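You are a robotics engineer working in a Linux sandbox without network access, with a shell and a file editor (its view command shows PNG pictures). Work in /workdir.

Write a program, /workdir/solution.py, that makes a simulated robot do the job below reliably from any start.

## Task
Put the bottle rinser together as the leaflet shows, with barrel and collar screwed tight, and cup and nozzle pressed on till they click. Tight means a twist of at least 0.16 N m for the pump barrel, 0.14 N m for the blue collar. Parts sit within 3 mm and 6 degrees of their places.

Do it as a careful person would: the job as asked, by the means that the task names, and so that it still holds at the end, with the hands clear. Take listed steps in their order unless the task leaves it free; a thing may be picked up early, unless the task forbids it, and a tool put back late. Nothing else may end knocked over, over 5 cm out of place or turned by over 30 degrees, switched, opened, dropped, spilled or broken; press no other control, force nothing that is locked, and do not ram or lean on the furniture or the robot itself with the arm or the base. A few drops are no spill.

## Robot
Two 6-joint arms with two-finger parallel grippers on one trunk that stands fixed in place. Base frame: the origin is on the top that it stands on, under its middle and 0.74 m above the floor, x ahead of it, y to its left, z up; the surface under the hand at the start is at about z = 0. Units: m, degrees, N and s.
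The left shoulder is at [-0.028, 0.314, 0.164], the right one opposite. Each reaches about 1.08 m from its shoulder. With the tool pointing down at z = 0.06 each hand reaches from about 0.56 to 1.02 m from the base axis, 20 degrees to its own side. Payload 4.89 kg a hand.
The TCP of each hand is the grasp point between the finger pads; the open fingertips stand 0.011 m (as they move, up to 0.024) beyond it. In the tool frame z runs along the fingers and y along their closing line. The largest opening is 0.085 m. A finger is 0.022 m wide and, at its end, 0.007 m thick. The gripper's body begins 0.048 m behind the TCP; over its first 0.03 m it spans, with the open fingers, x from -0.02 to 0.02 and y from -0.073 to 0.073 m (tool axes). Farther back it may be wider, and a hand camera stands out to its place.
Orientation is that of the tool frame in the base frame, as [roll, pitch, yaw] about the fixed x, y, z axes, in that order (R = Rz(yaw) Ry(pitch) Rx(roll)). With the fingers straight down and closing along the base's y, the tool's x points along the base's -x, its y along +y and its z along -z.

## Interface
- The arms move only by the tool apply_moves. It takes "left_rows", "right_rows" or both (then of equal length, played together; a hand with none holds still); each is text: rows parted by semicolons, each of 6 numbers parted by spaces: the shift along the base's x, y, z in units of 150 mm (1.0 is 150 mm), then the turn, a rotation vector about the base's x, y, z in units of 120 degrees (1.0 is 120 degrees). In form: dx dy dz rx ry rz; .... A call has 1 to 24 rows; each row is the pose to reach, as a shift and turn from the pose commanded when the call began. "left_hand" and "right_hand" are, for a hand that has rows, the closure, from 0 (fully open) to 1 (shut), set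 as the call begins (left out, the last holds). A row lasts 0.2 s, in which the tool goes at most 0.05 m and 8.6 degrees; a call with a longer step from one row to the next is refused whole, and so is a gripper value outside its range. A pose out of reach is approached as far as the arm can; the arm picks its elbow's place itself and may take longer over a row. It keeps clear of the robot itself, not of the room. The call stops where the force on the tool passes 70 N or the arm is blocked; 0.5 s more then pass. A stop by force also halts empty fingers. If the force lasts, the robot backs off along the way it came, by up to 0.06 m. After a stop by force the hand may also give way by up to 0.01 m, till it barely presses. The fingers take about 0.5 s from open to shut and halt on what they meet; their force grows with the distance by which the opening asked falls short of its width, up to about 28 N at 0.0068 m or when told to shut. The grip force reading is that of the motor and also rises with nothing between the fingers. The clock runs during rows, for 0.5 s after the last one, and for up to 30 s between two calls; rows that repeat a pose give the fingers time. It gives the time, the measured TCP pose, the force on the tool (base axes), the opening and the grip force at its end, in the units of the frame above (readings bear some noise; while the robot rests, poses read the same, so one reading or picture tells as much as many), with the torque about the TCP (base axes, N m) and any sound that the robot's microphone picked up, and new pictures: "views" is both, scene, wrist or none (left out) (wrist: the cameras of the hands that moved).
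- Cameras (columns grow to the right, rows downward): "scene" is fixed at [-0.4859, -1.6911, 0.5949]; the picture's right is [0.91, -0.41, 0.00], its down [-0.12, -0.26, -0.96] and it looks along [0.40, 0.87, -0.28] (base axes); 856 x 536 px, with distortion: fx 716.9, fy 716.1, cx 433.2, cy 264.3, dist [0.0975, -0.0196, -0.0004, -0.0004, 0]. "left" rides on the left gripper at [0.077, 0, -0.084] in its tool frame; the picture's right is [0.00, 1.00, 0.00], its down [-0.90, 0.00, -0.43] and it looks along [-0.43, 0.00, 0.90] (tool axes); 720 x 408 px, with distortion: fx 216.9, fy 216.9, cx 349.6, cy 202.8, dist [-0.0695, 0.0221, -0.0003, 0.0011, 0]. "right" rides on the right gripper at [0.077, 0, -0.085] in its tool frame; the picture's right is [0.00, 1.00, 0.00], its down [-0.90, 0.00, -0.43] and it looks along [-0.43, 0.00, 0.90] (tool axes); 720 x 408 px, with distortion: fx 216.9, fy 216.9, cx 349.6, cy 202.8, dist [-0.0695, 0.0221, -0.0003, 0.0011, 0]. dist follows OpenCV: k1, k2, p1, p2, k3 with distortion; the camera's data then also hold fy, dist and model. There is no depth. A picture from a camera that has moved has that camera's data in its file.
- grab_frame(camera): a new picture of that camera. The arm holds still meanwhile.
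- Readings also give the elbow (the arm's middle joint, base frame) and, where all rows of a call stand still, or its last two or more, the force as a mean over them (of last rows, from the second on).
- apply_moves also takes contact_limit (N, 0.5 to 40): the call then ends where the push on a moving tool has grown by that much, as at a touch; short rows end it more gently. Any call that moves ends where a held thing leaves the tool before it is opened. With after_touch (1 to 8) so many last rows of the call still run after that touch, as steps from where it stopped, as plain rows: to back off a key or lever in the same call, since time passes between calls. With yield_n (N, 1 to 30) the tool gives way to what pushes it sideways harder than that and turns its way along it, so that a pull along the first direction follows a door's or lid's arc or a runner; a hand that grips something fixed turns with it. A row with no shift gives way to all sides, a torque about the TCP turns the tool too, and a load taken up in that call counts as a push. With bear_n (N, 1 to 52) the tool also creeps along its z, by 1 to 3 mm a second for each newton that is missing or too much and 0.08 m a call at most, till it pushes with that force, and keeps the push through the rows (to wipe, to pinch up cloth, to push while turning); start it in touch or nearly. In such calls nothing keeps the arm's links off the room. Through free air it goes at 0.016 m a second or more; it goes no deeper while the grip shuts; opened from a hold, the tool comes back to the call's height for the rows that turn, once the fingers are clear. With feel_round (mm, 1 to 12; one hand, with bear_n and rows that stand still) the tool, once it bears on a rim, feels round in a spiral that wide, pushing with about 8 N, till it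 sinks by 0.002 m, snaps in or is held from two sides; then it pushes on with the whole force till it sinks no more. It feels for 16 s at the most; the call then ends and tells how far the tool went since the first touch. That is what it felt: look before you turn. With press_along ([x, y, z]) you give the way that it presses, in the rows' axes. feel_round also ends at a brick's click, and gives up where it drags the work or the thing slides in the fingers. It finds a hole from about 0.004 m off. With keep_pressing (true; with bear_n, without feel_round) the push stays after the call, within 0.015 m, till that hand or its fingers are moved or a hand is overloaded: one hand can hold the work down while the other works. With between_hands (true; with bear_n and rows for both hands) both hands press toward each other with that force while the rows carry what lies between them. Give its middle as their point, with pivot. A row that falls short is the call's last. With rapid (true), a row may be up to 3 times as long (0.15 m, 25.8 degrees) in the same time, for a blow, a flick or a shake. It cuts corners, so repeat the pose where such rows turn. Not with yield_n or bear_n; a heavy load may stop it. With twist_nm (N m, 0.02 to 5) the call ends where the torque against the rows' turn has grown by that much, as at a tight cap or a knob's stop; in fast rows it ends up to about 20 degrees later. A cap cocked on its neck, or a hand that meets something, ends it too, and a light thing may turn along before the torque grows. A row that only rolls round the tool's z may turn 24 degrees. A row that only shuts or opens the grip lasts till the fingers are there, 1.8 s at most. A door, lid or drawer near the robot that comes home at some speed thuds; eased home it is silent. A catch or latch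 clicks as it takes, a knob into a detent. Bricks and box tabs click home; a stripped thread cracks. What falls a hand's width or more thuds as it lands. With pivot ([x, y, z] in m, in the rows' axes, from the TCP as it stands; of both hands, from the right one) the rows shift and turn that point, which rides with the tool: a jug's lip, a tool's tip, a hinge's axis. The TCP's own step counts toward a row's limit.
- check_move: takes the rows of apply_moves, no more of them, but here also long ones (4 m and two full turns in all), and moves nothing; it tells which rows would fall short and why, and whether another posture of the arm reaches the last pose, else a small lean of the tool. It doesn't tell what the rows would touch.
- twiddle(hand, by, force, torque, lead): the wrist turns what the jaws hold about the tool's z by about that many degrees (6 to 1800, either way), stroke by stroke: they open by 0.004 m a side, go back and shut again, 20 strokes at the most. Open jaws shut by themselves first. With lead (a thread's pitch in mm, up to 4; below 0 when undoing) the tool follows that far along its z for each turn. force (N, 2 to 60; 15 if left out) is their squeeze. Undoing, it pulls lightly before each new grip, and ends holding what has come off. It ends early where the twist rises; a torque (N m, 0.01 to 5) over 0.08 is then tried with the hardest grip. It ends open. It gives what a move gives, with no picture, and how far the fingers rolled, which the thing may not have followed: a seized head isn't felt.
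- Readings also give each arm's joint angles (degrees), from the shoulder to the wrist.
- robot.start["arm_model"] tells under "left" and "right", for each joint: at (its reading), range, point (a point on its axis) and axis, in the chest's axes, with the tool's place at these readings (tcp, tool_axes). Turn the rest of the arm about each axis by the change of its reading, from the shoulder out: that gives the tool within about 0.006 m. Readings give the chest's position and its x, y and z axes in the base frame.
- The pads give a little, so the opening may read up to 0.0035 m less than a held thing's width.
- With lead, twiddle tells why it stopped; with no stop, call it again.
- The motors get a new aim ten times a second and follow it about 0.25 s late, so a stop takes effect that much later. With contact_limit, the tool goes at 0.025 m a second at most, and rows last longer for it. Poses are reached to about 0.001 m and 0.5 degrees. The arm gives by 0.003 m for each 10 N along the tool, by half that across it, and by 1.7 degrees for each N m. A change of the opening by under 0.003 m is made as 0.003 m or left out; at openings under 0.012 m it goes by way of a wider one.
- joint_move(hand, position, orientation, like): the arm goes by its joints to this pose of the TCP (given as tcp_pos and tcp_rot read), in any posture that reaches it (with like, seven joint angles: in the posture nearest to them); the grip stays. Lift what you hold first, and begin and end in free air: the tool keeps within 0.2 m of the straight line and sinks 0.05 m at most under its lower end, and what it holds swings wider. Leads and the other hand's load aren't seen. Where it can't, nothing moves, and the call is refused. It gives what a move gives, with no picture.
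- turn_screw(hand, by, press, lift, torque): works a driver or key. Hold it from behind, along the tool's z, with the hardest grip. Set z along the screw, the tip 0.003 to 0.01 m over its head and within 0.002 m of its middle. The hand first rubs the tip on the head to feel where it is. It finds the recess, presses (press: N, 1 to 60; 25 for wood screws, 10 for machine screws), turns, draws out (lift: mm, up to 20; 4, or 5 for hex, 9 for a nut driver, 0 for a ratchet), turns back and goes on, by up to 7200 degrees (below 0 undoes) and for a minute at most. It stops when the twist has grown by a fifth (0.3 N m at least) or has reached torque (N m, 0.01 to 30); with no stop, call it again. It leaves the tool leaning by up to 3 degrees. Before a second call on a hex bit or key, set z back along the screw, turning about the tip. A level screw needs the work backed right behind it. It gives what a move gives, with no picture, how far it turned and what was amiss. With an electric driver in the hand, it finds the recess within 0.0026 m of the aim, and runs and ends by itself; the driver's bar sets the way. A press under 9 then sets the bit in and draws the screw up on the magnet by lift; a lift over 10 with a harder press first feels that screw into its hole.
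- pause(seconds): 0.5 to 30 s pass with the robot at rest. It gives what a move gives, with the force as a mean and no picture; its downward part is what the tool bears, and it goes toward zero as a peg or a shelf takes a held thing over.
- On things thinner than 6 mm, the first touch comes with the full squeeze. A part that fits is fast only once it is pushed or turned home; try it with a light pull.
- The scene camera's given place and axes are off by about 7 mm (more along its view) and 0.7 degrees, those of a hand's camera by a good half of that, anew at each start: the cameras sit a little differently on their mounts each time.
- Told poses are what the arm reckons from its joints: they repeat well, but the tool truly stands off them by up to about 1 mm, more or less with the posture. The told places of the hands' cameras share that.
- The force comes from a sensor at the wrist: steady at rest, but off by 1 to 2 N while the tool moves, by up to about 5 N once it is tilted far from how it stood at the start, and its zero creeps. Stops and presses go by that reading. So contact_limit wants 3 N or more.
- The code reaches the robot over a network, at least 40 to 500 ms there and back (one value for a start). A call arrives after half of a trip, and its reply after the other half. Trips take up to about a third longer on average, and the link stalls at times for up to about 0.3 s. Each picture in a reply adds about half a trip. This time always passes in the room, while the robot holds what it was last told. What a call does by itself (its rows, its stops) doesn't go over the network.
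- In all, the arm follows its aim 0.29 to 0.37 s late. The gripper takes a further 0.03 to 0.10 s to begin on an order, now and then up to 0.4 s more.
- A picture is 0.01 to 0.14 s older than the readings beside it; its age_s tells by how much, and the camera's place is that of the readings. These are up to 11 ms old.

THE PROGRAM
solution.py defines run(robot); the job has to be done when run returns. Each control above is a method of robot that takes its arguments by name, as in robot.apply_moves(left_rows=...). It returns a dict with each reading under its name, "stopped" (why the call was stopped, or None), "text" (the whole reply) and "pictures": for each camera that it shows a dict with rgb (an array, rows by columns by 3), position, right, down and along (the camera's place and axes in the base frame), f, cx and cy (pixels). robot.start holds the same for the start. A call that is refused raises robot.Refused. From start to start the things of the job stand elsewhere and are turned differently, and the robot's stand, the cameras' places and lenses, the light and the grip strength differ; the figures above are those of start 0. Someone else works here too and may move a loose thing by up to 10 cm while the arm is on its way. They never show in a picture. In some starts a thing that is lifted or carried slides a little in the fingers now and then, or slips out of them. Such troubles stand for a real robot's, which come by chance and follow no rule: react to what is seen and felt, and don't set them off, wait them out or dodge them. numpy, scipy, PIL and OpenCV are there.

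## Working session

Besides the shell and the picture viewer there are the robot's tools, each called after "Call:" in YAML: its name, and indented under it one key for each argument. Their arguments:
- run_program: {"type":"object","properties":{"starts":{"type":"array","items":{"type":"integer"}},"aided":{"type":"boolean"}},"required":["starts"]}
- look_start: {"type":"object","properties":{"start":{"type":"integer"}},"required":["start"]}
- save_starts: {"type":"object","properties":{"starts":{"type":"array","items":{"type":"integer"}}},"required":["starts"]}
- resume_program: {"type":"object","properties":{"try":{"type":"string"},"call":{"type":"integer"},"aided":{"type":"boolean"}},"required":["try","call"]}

Start 0 reads:
t: 0.0
left_tcp_pos: [0.4661, -0.0902, 0.2746]
left_tcp_rot: [180.0, 0.0, 180.0]
left_wrist_force: [0.0, 0.0, 0.0]
left_ft_torque: [0.0, 0.0, 0.0]
left_width: 0.0851
left_grip_force: 0.1
left_joint angles: [39.6, 20.5, 0.0, 76.2, 96.7, 90.0, 39.6]
left_elbow: [0.17, 0.3201, 0.5621]
right_tcp_pos: [0.3937, -0.5712, 0.3352]
right_tcp_rot: [-179.9, 0.1, -180.0]
right_wrist_force: [0.0, 0.0, 0.0]
right_ft_torque: [0.0, 0.0, 0.0]
right_width: 0.0851
right_grip_force: 0.2
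right_joint angles: [-45.8, -20.8, 0.0, 108.5, 87.8, 90.0, -45.8]
right_elbow: [-0.0399, -0.307, 0.5609]
chest position: [-0.0001, -0.0, 0.1641]
chest axes: [[1.0, 0.0, 0.0], [0.0, 1.0, 0.0], [0.0, 0.0, 1.0]]
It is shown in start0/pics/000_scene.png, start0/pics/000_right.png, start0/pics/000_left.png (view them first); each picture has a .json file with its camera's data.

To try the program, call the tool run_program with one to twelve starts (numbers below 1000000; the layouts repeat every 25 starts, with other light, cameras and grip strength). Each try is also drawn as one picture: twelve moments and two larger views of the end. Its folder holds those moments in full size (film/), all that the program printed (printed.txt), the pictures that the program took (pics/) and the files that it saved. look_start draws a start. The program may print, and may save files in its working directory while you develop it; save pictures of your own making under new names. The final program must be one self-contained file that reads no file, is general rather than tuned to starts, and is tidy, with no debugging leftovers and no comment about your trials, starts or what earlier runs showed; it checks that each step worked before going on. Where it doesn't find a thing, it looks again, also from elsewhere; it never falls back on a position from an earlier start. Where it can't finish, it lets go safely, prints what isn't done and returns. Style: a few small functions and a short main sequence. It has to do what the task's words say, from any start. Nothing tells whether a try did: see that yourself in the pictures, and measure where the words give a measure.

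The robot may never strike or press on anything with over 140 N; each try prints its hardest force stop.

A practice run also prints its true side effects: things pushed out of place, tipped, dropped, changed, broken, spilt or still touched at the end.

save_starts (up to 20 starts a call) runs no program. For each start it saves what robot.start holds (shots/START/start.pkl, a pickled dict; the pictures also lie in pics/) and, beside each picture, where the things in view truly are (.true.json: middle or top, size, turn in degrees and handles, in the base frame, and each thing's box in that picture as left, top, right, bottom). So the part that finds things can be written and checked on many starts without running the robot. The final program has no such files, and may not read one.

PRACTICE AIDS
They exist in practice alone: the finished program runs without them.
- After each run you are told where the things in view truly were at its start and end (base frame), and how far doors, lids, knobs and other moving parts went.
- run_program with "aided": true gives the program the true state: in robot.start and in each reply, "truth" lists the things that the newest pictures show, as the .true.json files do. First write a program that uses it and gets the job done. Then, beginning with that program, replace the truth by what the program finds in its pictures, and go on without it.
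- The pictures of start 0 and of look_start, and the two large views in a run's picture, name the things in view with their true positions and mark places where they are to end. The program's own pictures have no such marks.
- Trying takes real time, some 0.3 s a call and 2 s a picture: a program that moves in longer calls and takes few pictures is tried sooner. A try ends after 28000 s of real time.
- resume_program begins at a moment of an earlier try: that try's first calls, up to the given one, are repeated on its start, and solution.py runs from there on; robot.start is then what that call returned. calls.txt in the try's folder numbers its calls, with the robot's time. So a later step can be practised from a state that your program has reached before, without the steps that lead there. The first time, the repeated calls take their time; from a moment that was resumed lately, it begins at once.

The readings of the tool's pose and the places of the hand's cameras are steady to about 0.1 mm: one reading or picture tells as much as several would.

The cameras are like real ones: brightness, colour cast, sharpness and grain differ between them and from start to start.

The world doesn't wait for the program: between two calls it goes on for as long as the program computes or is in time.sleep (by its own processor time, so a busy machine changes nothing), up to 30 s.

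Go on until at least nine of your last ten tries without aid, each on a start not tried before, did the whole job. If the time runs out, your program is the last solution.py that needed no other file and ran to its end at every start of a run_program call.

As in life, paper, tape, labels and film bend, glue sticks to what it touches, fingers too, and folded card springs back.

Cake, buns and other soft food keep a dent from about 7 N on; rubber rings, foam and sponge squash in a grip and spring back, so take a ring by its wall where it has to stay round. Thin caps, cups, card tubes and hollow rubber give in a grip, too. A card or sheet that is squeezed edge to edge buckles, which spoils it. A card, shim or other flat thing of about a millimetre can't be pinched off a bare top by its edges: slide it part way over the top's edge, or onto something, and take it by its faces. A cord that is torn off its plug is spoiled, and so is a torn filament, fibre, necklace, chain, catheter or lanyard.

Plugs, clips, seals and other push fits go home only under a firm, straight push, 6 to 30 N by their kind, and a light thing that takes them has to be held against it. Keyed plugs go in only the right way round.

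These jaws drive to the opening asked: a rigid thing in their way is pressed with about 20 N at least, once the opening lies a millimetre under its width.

```bash
cd /workdir; ls -laR . | head -50; cat start0/pics/*.json; nproc; free -g; python3 -c "import numpy, scipy, cv2, PIL; print(numpy.__version__, scipy.__version__, cv2.__version__, PIL.__version__)"; python3 --version
```

```text
.:
total 16
drwxr-xr-x  4 agent agent 4096 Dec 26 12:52 .
drwxr-xr-x 22 root  root  4096 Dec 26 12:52 ..
drwxr-xr-x  2 agent agent 4096 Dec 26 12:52 pics
drwxr-xr-x  3 agent agent 4096 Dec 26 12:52 start0

./pics:
total 8
drwxr-xr-x 2 agent agent 4096 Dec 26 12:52 .
drwxr-xr-x 4 agent agent 4096 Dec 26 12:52 ..

./start0:
total 12
drwxr-xr-x 3 agent agent 4096 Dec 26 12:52 .
drwxr-xr-x 4 agent agent 4096 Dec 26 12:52 ..
drwxr-xr-x 2 agent agent 4096 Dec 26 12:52 pics

./start0/pics:
total 1292
drwxr-xr-x 2 agent agent   4096 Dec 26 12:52 .
drwxr-xr-x 3 agent agent   4096 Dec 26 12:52 ..
-rw-r--r-- 1 agent agent    273 Jan  1  1970 000_left.json
-rw-r--r-- 1 agent agent 336369 Jan  1  1970 000_left.png
-rw-r--r-- 1 agent agent    276 Jan  1  1970 000_right.json
-rw-r--r-- 1 agent agent 399924 Jan  1  1970 000_right.png
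-rw-r--r-- 1 agent agent    280 Jan  1  1970 000_scene.json
-rw-r--r-- 1 agent agent 558548 Jan  1  1970 000_scene.png
{"position": [0.3909, -0.0904, 0.3593], "right": [0.0015, 1.0, -0.0002], "down": [0.9028, -0.0013, 0.43], "along": [0.43, -0.0008, -0.9028], "f": 216.9, "cx": 349.6, "cy": 202.8, "fy": 216.9, "dist": [-0.0695, 0.0221, -0.0003, 0.0011, 0], "model": "radial", "age_s": 0.026}{"position": [0.316, -0.5721, 0.4195], "right": [0.0019, 1.0, -0.0005], "down": [0.9024, -0.0014, 0.4309], "along": [0.4309, -0.0013, -0.9024], "f": 216.9, "cx": 349.6, "cy": 202.8, "fy": 216.9, "dist": [-0.0695, 0.0221, -0.0003, 0.0011, 0], "model": "radial", "age_s": 0.026}{"position": [-0.4859, -1.6911, 0.5949], "right": [0.9109, -0.4127, 0.0], "down": [-0.1158, -0.2557, -0.9598], "along": [0.3961, 0.8743, -0.2807], "f": 716.9, "cx": 433.2, "cy": 264.3, "fy": 716.1, "dist": [0.0975, -0.0196, -0.0004, -0.0004, 0], "model": "radial", "age_s": 0.038}2
               total        used        free      shared  buff/cache   available
Mem:               3           0           3           0           0           3
Swap:              0           0           0
2.3.5 1.16.1 4.12.0 12.3.0
Python 3.13.15
```

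View /workdir/start0/pics/000_scene.png

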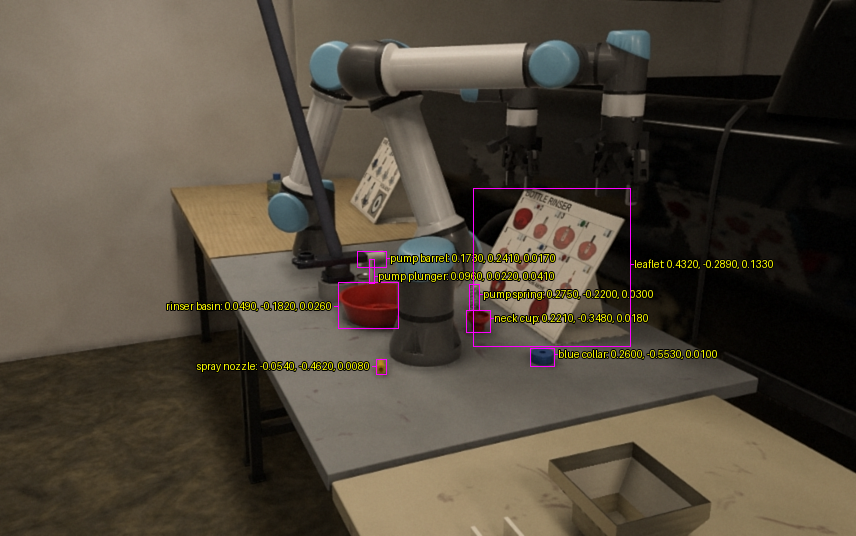

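View /workdir/start0/pics/000_right.png

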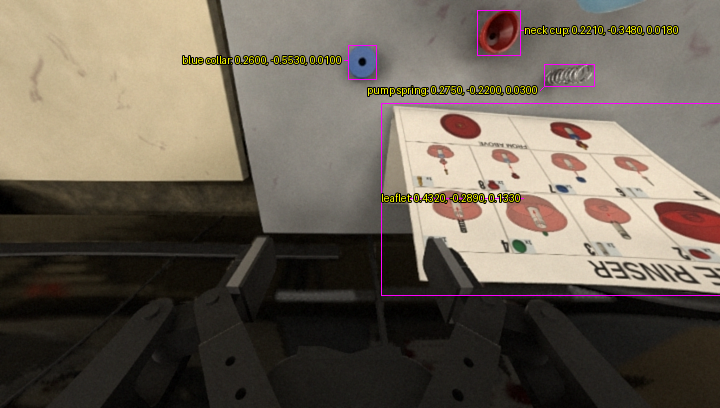

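View /workdir/start0/pics/000_left.png

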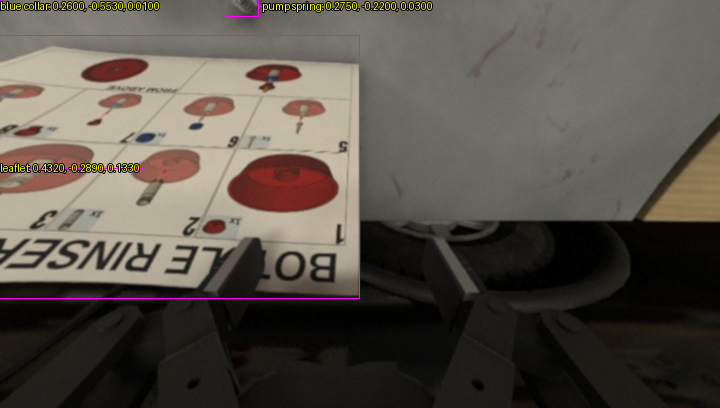

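Call:
save_starts:
  starts: [0,1,2,3,4,5,6,7,8,9,10,11,12,13,14,15,16,17,18,19]

```text
shots/0: start.pkl, pics/000_scene.true.json, pics/000_right.true.json, pics/000_left.true.json
shots/1: start.pkl, pics/000_scene.true.json, pics/000_right.true.json, pics/000_left.true.json
shots/2: start.pkl, pics/000_scene.true.json, pics/000_right.true.json, pics/000_left.true.json
shots/3: start.pkl, pics/000_scene.true.json, pics/000_right.true.json, pics/000_left.true.json
shots/4: start.pkl, pics/000_scene.true.json, pics/000_right.true.json, pics/000_left.true.json
shots/5: start.pkl, pics/000_scene.true.json, pics/000_right.true.json, pics/000_left.true.json
shots/6: start.pkl, pics/000_scene.true.json, pics/000_right.true.json, pics/000_left.true.json
shots/7: start.pkl, pics/000_scene.true.json, pics/000_right.true.json, pics/000_left.true.json
shots/8: start.pkl, pics/000_scene.true.json, pics/000_right.true.json, pics/000_left.true.json
shots/9: start.pkl, pics/000_scene.true.json, pics/000_right.true.json, pics/000_left.true.json
shots/10: start.pkl, pics/000_scene.true.json, pics/000_right.true.json, pics/000_left.true.json
shots/11: start.pkl, pics/000_scene.true.json, pics/000_right.true.json, pics/000_left.true.json
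shots/12: start.pkl, pics/000_scene.true.json, pics/000_right.true.json, pics/000_left.true.json
shots/13: start.pkl, pics/000_scene.true.json, pics/000_right.true.json, pics/000_left.true.json
shots/14: start.pkl, pics/000_scene.true.json, pics/000_right.true.json, pics/000_left.true.json
shots/15: start.pkl, pics/000_scene.true.json, pics/000_right.true.json, pics/000_left.true.json
shots/16: start.pkl, pics/000_scene.true.json, pics/000_right.true.json, pics/000_left.true.json
shots/17: start.pkl, pics/000_scene.true.json, pics/000_right.true.json, pics/000_left.true.json
shots/18: start.pkl, pics/000_scene.true.json, pics/000_right.true.json, pics/000_left.true.json
shots/19: start.pkl, pics/000_scene.true.json, pics/000_right.true.json, pics/000_left.true.json
```

Call:
save_starts:
  starts: [20,21,22,23,24]

```text
shots/20: start.pkl, pics/000_scene.true.json, pics/000_right.true.json, pics/000_left.true.json
shots/21: start.pkl, pics/000_scene.true.json, pics/000_right.true.json, pics/000_left.true.json
shots/22: start.pkl, pics/000_scene.true.json, pics/000_right.true.json, pics/000_left.true.json
shots/23: start.pkl, pics/000_scene.true.json, pics/000_right.true.json, pics/000_left.true.json
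shots/24: start.pkl, pics/000_scene.true.json, pics/000_right.true.json, pics/000_left.true.json
```

```bash
cd /workdir; ls -R shots/0; for f in shots/0/pics/*.true.json; do echo $f; cat $f; echo; done; python3 -c "
import pickle
d=pickle.load(open('shots/0/start.pkl','rb'))
for k,v in d.items():
    if k=='pictures':
        for c,p in v.items(): print(c,{a:(b if a!='rgb' else b.shape) for a,b in p.items()})
    else: print(k,':',v)
"
```

```text
shots/0:
pics
start.pkl

shots/0/pics:
000_left.json
000_left.png
000_left.true.json
000_right.json
000_right.png
000_right.true.json
000_scene.json
000_scene.png
000_scene.true.json
shots/0/pics/000_left.true.json
{"time_s": 0.0, "things": [{"name": "rinser basin", "centre": [0.049, -0.182, 0.026], "size": [0.19, 0.19, 0.052], "yaw": -106.0, "tilt": 0, "foot_top_z": [0.0, 0.052]}, {"name": "pump spring", "centre": [0.275, -0.22, 0.03], "size": [0.024, 0.024, 0.06], "yaw": -16.0, "tilt": 0, "foot_top_z": [0.0, 0.06], "box": [225, -5, 258, 16]}, {"name": "pump plunger", "centre": [0.096, 0.022, 0.041], "size": [0.025, 0.025, 0.082], "yaw": 71.0, "tilt": 0, "foot_top_z": [0.0, 0.082]}, {"name": "pump barrel", "centre": [0.173, 0.241, 0.017], "size": [0.034, 0.034, 0.085], "yaw": 110.0, "tilt": 90, "foot_top_z": [0.0, 0.034]}, {"name": "blue collar", "centre": [0.26, -0.553, 0.01], "size": [0.046, 0.046, 0.02], "yaw": -150.0, "tilt": 0, "foot_top_z": [0.0, 0.02], "box": [-65, -35, -26, -9]}, {"name": "neck cup", "centre": [0.221, -0.348, 0.018], "size": [0.052, 0.052, 0.036], "yaw": 131.0, "tilt": 0, "foot_top_z": [0.0, 0.036]}, {"name": "spray nozzle", "centre": [-0.054, -0.462, 0.008], "size": [0.019, 0.019, 0.052], "yaw": 70.0, "tilt": 95, "foot_top_z": [-0.003, 0.02]}, {"name": "leaflet", "centre": [0.432, -0.289, 0.133], "size":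 [0.42, 0.193, 0.265], "yaw": -93.0, "tilt": 0, "foot_top_z": [0.0, 0.265], "box": [-47, 35, 359, 298]}]}
shots/0/pics/000_right.true.json
{"time_s": 0.0, "things": [{"name": "rinser basin", "centre": [0.049, -0.182, 0.026], "size": [0.19, 0.19, 0.052], "yaw": -106.0, "tilt": 0, "foot_top_z": [0.0, 0.052]}, {"name": "pump spring", "centre": [0.275, -0.22, 0.03], "size": [0.024, 0.024, 0.06], "yaw": -16.0, "tilt": 0, "foot_top_z": [0.0, 0.06], "box": [544, 64, 594, 86]}, {"name": "pump plunger", "centre": [0.096, 0.022, 0.041], "size": [0.025, 0.025, 0.082], "yaw": 71.0, "tilt": 0, "foot_top_z": [0.0, 0.082]}, {"name": "pump barrel", "centre": [0.173, 0.241, 0.017], "size": [0.034, 0.034, 0.085], "yaw": 110.0, "tilt": 90, "foot_top_z": [0.0, 0.034]}, {"name": "blue collar", "centre": [0.26, -0.553, 0.01], "size": [0.046, 0.046, 0.02], "yaw": -150.0, "tilt": 0, "foot_top_z": [0.0, 0.02], "box": [348, 45, 376, 79]}, {"name": "neck cup", "centre": [0.221, -0.348, 0.018], "size": [0.052, 0.052, 0.036], "yaw": 131.0, "tilt": 0, "foot_top_z": [0.0, 0.036], "box": [477, 10, 520, 55]}, {"name": "spray nozzle", "centre": [-0.054, -0.462, 0.008], "size": [0.019, 0.019, 0.052], "yaw": 70.0, "tilt": 95, "foot_top_z": [-0.003, 0.02]}, {"name": "leaflet", "centre": [0.432, -0.289, 0.133], "size": [0.42, 0.193, 0.265], "yaw": -93.0, "tilt": 0, "foot_top_z": [0.0, 0.265], "box": [381, 103, 740, 295]}]}
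shots/0/pics/000_scene.true.json
{"time_s": 0.0, "things": [{"name": "rinser basin", "centre": [0.049, -0.182, 0.026], "size": [0.19, 0.19, 0.052], "yaw": -106.0, "tilt": 0, "foot_top_z": [0.0, 0.052], "box": [338, 282, 398, 328]}, {"name": "pump spring", "centre": [0.275, -0.22, 0.03], "size": [0.024, 0.024, 0.06], "yaw": -16.0, "tilt": 0, "foot_top_z": [0.0, 0.06], "box": [469, 284, 479, 310]}, {"name": "pump plunger", "centre": [0.096, 0.022, 0.041], "size": [0.025, 0.025, 0.082], "yaw": 71.0, "tilt": 0, "foot_top_z": [0.0, 0.082], "box": [369, 259, 374, 283]}, {"name": "pump barrel", "centre": [0.173, 0.241, 0.017], "size": [0.034, 0.034, 0.085], "yaw": 110.0, "tilt": 90, "foot_top_z": [0.0, 0.034], "box": [357, 251, 386, 267]}, {"name": "blue collar", "centre": [0.26, -0.553, 0.01], "size": [0.046, 0.046, 0.02], "yaw": -150.0, "tilt": 0, "foot_top_z": [0.0, 0.02], "box": [530, 348, 554, 366]}, {"name": "neck cup", "centre": [0.221, -0.348, 0.018], "size": [0.052, 0.052, 0.036], "yaw": 131.0, "tilt": 0, "foot_top_z": [0.0, 0.036], "box": [466, 310, 490, 332]}, {"name": "spray nozzle", "centre": [-0.054, -0.462, 0.008], "size": [0.019, 0.019, 0.052], "yaw": 70.0, "tilt": 95, "foot_top_z": [-0.003, 0.02], "box": [376, 359, 386, 374]}, {"name": "leaflet", "centre": [0.432, -0.289, 0.133], "size": [0.42, 0.193, 0.265], "yaw": -93.0, "tilt": 0, "foot_top_z": [0.0, 0.265], "box": [473, 188, 630, 346]}]}
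stopped : None
text : t: 0.0
left_tcp_pos: [0.4661, -0.0902, 0.2746]
left_tcp_rot: [180.0, 0.0, 180.0]
left_wrist_force: [0.0, 0.0, 0.0]
left_ft_torque: [0.0, 0.0, 0.0]
left_width: 0.0851
left_grip_force: 0.1
left_joint angles: [39.6, 20.5, 0.0, 76.2, 96.7, 90.0, 39.6]
left_elbow: [0.17, 0.3201, 0.5621]
right_tcp_pos: [0.3937, -0.5712, 0.3352]
right_tcp_rot: [-179.9, 0.1, -180.0]
right_wrist_force: [0.0, 0.0, 0.0]
right_ft_torque: [0.0, 0.0, 0.0]
right_width: 0.0851
right_grip_force: 0.2
right_joint angles: [-45.8, -20.8, 0.0, 108.5, 87.8, 90.0, -45.8]
right_elbow: [-0.0399, -0.307, 0.5609]
chest position: [-0.0001, -0.0, 0.1641]
chest axes: [[1.0, 0.0, 0.0], [0.0, 1.0, 0.0], [0.0, 0.0, 1.0]]
t : 0.0
left_tcp_pos : [0.4661, -0.0902, 0.2746]
left_tcp_rot : [180.0, 0.0, 180.0]
left_wrist_force : [0.0, 0.0, 0.0]
left_ft_torque : [0.0, 0.0, 0.0]
left_width : 0.0851
left_grip_force : 0.1
left_joint angles : [39.6, 20.5, 0.0, 76.2, 96.7, 90.0, 39.6]
left_elbow : [0.17, 0.3201, 0.5621]
right_tcp_pos : [0.3937, -0.5712, 0.3352]
right_tcp_rot : [-179.9, 0.1, -180.0]
right_wrist_force : [0.0, 0.0, 0.0]
right_ft_torque : [0.0, 0.0, 0.0]
right_width : 0.0851
right_grip_force : 0.2
right_joint angles : [-45.8, -20.8, 0.0, 108.5, 87.8, 90.0, -45.8]
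right_elbow : [-0.0399, -0.307, 0.5609]
chest position : [-0.0001, -0.0, 0.1641]
chest axes : [[1.0, 0.0, 0.0], [0.0, 1.0, 0.0], [0.0, 0.0, 1.0]]
scene {'position': array([-0.4859, -1.6911,  0.5949]), 'right': array([ 0.9109, -0.4127,  0.    ]), 'down': array([-0.1158, -0.2557, -0.9598]), 'along': array([ 0.3961,  0.8743, -0.2807]), 'f': 716.9, 'cx': 433.2, 'cy': 264.3, 'fy': 716.1, 'dist': array([ 0.0975, -0.0196, -0.0004, -0.0004,  0.    ]), 'model': 'radial', 'age_s': 0.038, 'rgb': (536, 856, 3)}
right {'position': array([ 0.316 , -0.5721,  0.4195]), 'right': array([ 1.9e-03,  1.0e+00, -5.0e-04]), 'down': array([ 0.9024, -0.0014,  0.4309]), 'along': array([ 0.4309, -0.0013, -0.9024]), 'f': 216.9, 'cx': 349.6, 'cy': 202.8, 'fy': 216.9, 'dist': array([-0.0695,  0.0221, -0.0003,  0.0011,  0.    ]), 'model': 'radial', 'age_s': 0.026, 'rgb': (408, 720, 3)}
left {'position': array([ 0.3909, -0.0904,  0.3593]), 'right': array([ 1.5e-03,  1.0e+00, -2.0e-04]), 'down': array([ 0.9028, -0.0013,  0.43  ]), 'along': array([ 4.300e-01, -8.000e-04, -9.028e-01]), 'f': 216.9, 'cx': 349.6, 'cy': 202.8, 'fy': 216.9, 'dist': array([-0.0695,  0.0221, -0.0003,  0.0011,  0.    ]), 'model': 'radial', 'age_s': 0.026, 'rgb': (408, 720, 3)}
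arm_model : {'left': {'at': [39.63, 20.49, 0.0, 76.19, 96.72, 89.99, 39.64], 'range': [[-170.0, 170.0], [-95.0, 112.0], [0.0, 0.0], [2.0, 164.0], [-66.0, 273.0], [-170.0, 170.0], [-175.0, 175.0]], 'point': [[0.06, 0.42, 0.0], [-0.028, 0.3137, 0.0], [-0.028, 0.3137, 0.0], [0.1701, 0.3197, 0.3981], [0.47, 0.0714, 0.3525], [0.389, -0.0264, 0.3525], [0.4661, -0.0902, 0.2526]], 'axis': [[0.0, 0.0, -1.0], [0.6378, 0.7702, 0.0], [0.0, 0.0, 0.0], [0.6378, 0.7702, 0.0], [-0.6378, -0.7702, 0.0], [0.7702, -0.6378, 0.0006], [-0.0004, 0.0004, 1.0]], 'slides': [False, False, False, False, False, False, False], 'tcp': [0.4661, -0.0903, 0.1105], 'tool_axes': [[-1.0, -0.0002, -0.0004], [-0.0002, 1.0, -0.0004], [0.0004, -0.0004, -1.0]]}, 'right': {'at': [-45.84, -20.81, 0.0, 108.5, 87.79, 89.98, -45.81], 'range': [[-170.0, 170.0], [-95.0, 112.0], [0.0, 0.0], [2.0, 164.0], [-66.0, 273.0], [-170.0, 170.0], [-175.0, 175.0]], 'point': [[0.06, -0.42, 0.0], [0.159, -0.3239, 0.0], [0.159, -0.3239, 0.0], [-0.0402, -0.3068, 0.3973], [0.2327, -0.5878, 0.4131], [0.3238, -0.4993, 0.4131], [0.3936, -0.5711, 0.3133]], 'axis': [[0.0, 0.0, 1.0], [0.7173, 0.6967, 0.0], [0.0, 0.0, 0.0], [0.7173, 0.6967, 0.0], [-0.7173, -0.6967, 0.0], [-0.6967, 0.7173, -0.0017], [0.0014, -0.001, -1.0]], 'slides': [False, False, False, False, False, False, False], 'tcp': [0.3938, -0.5713, 0.1712], 'tool_axes': [[-1.0, 0.0005, -0.0014], [0.0005, 1.0, -0.001], [0.0014, -0.001, -1.0]]}}
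```

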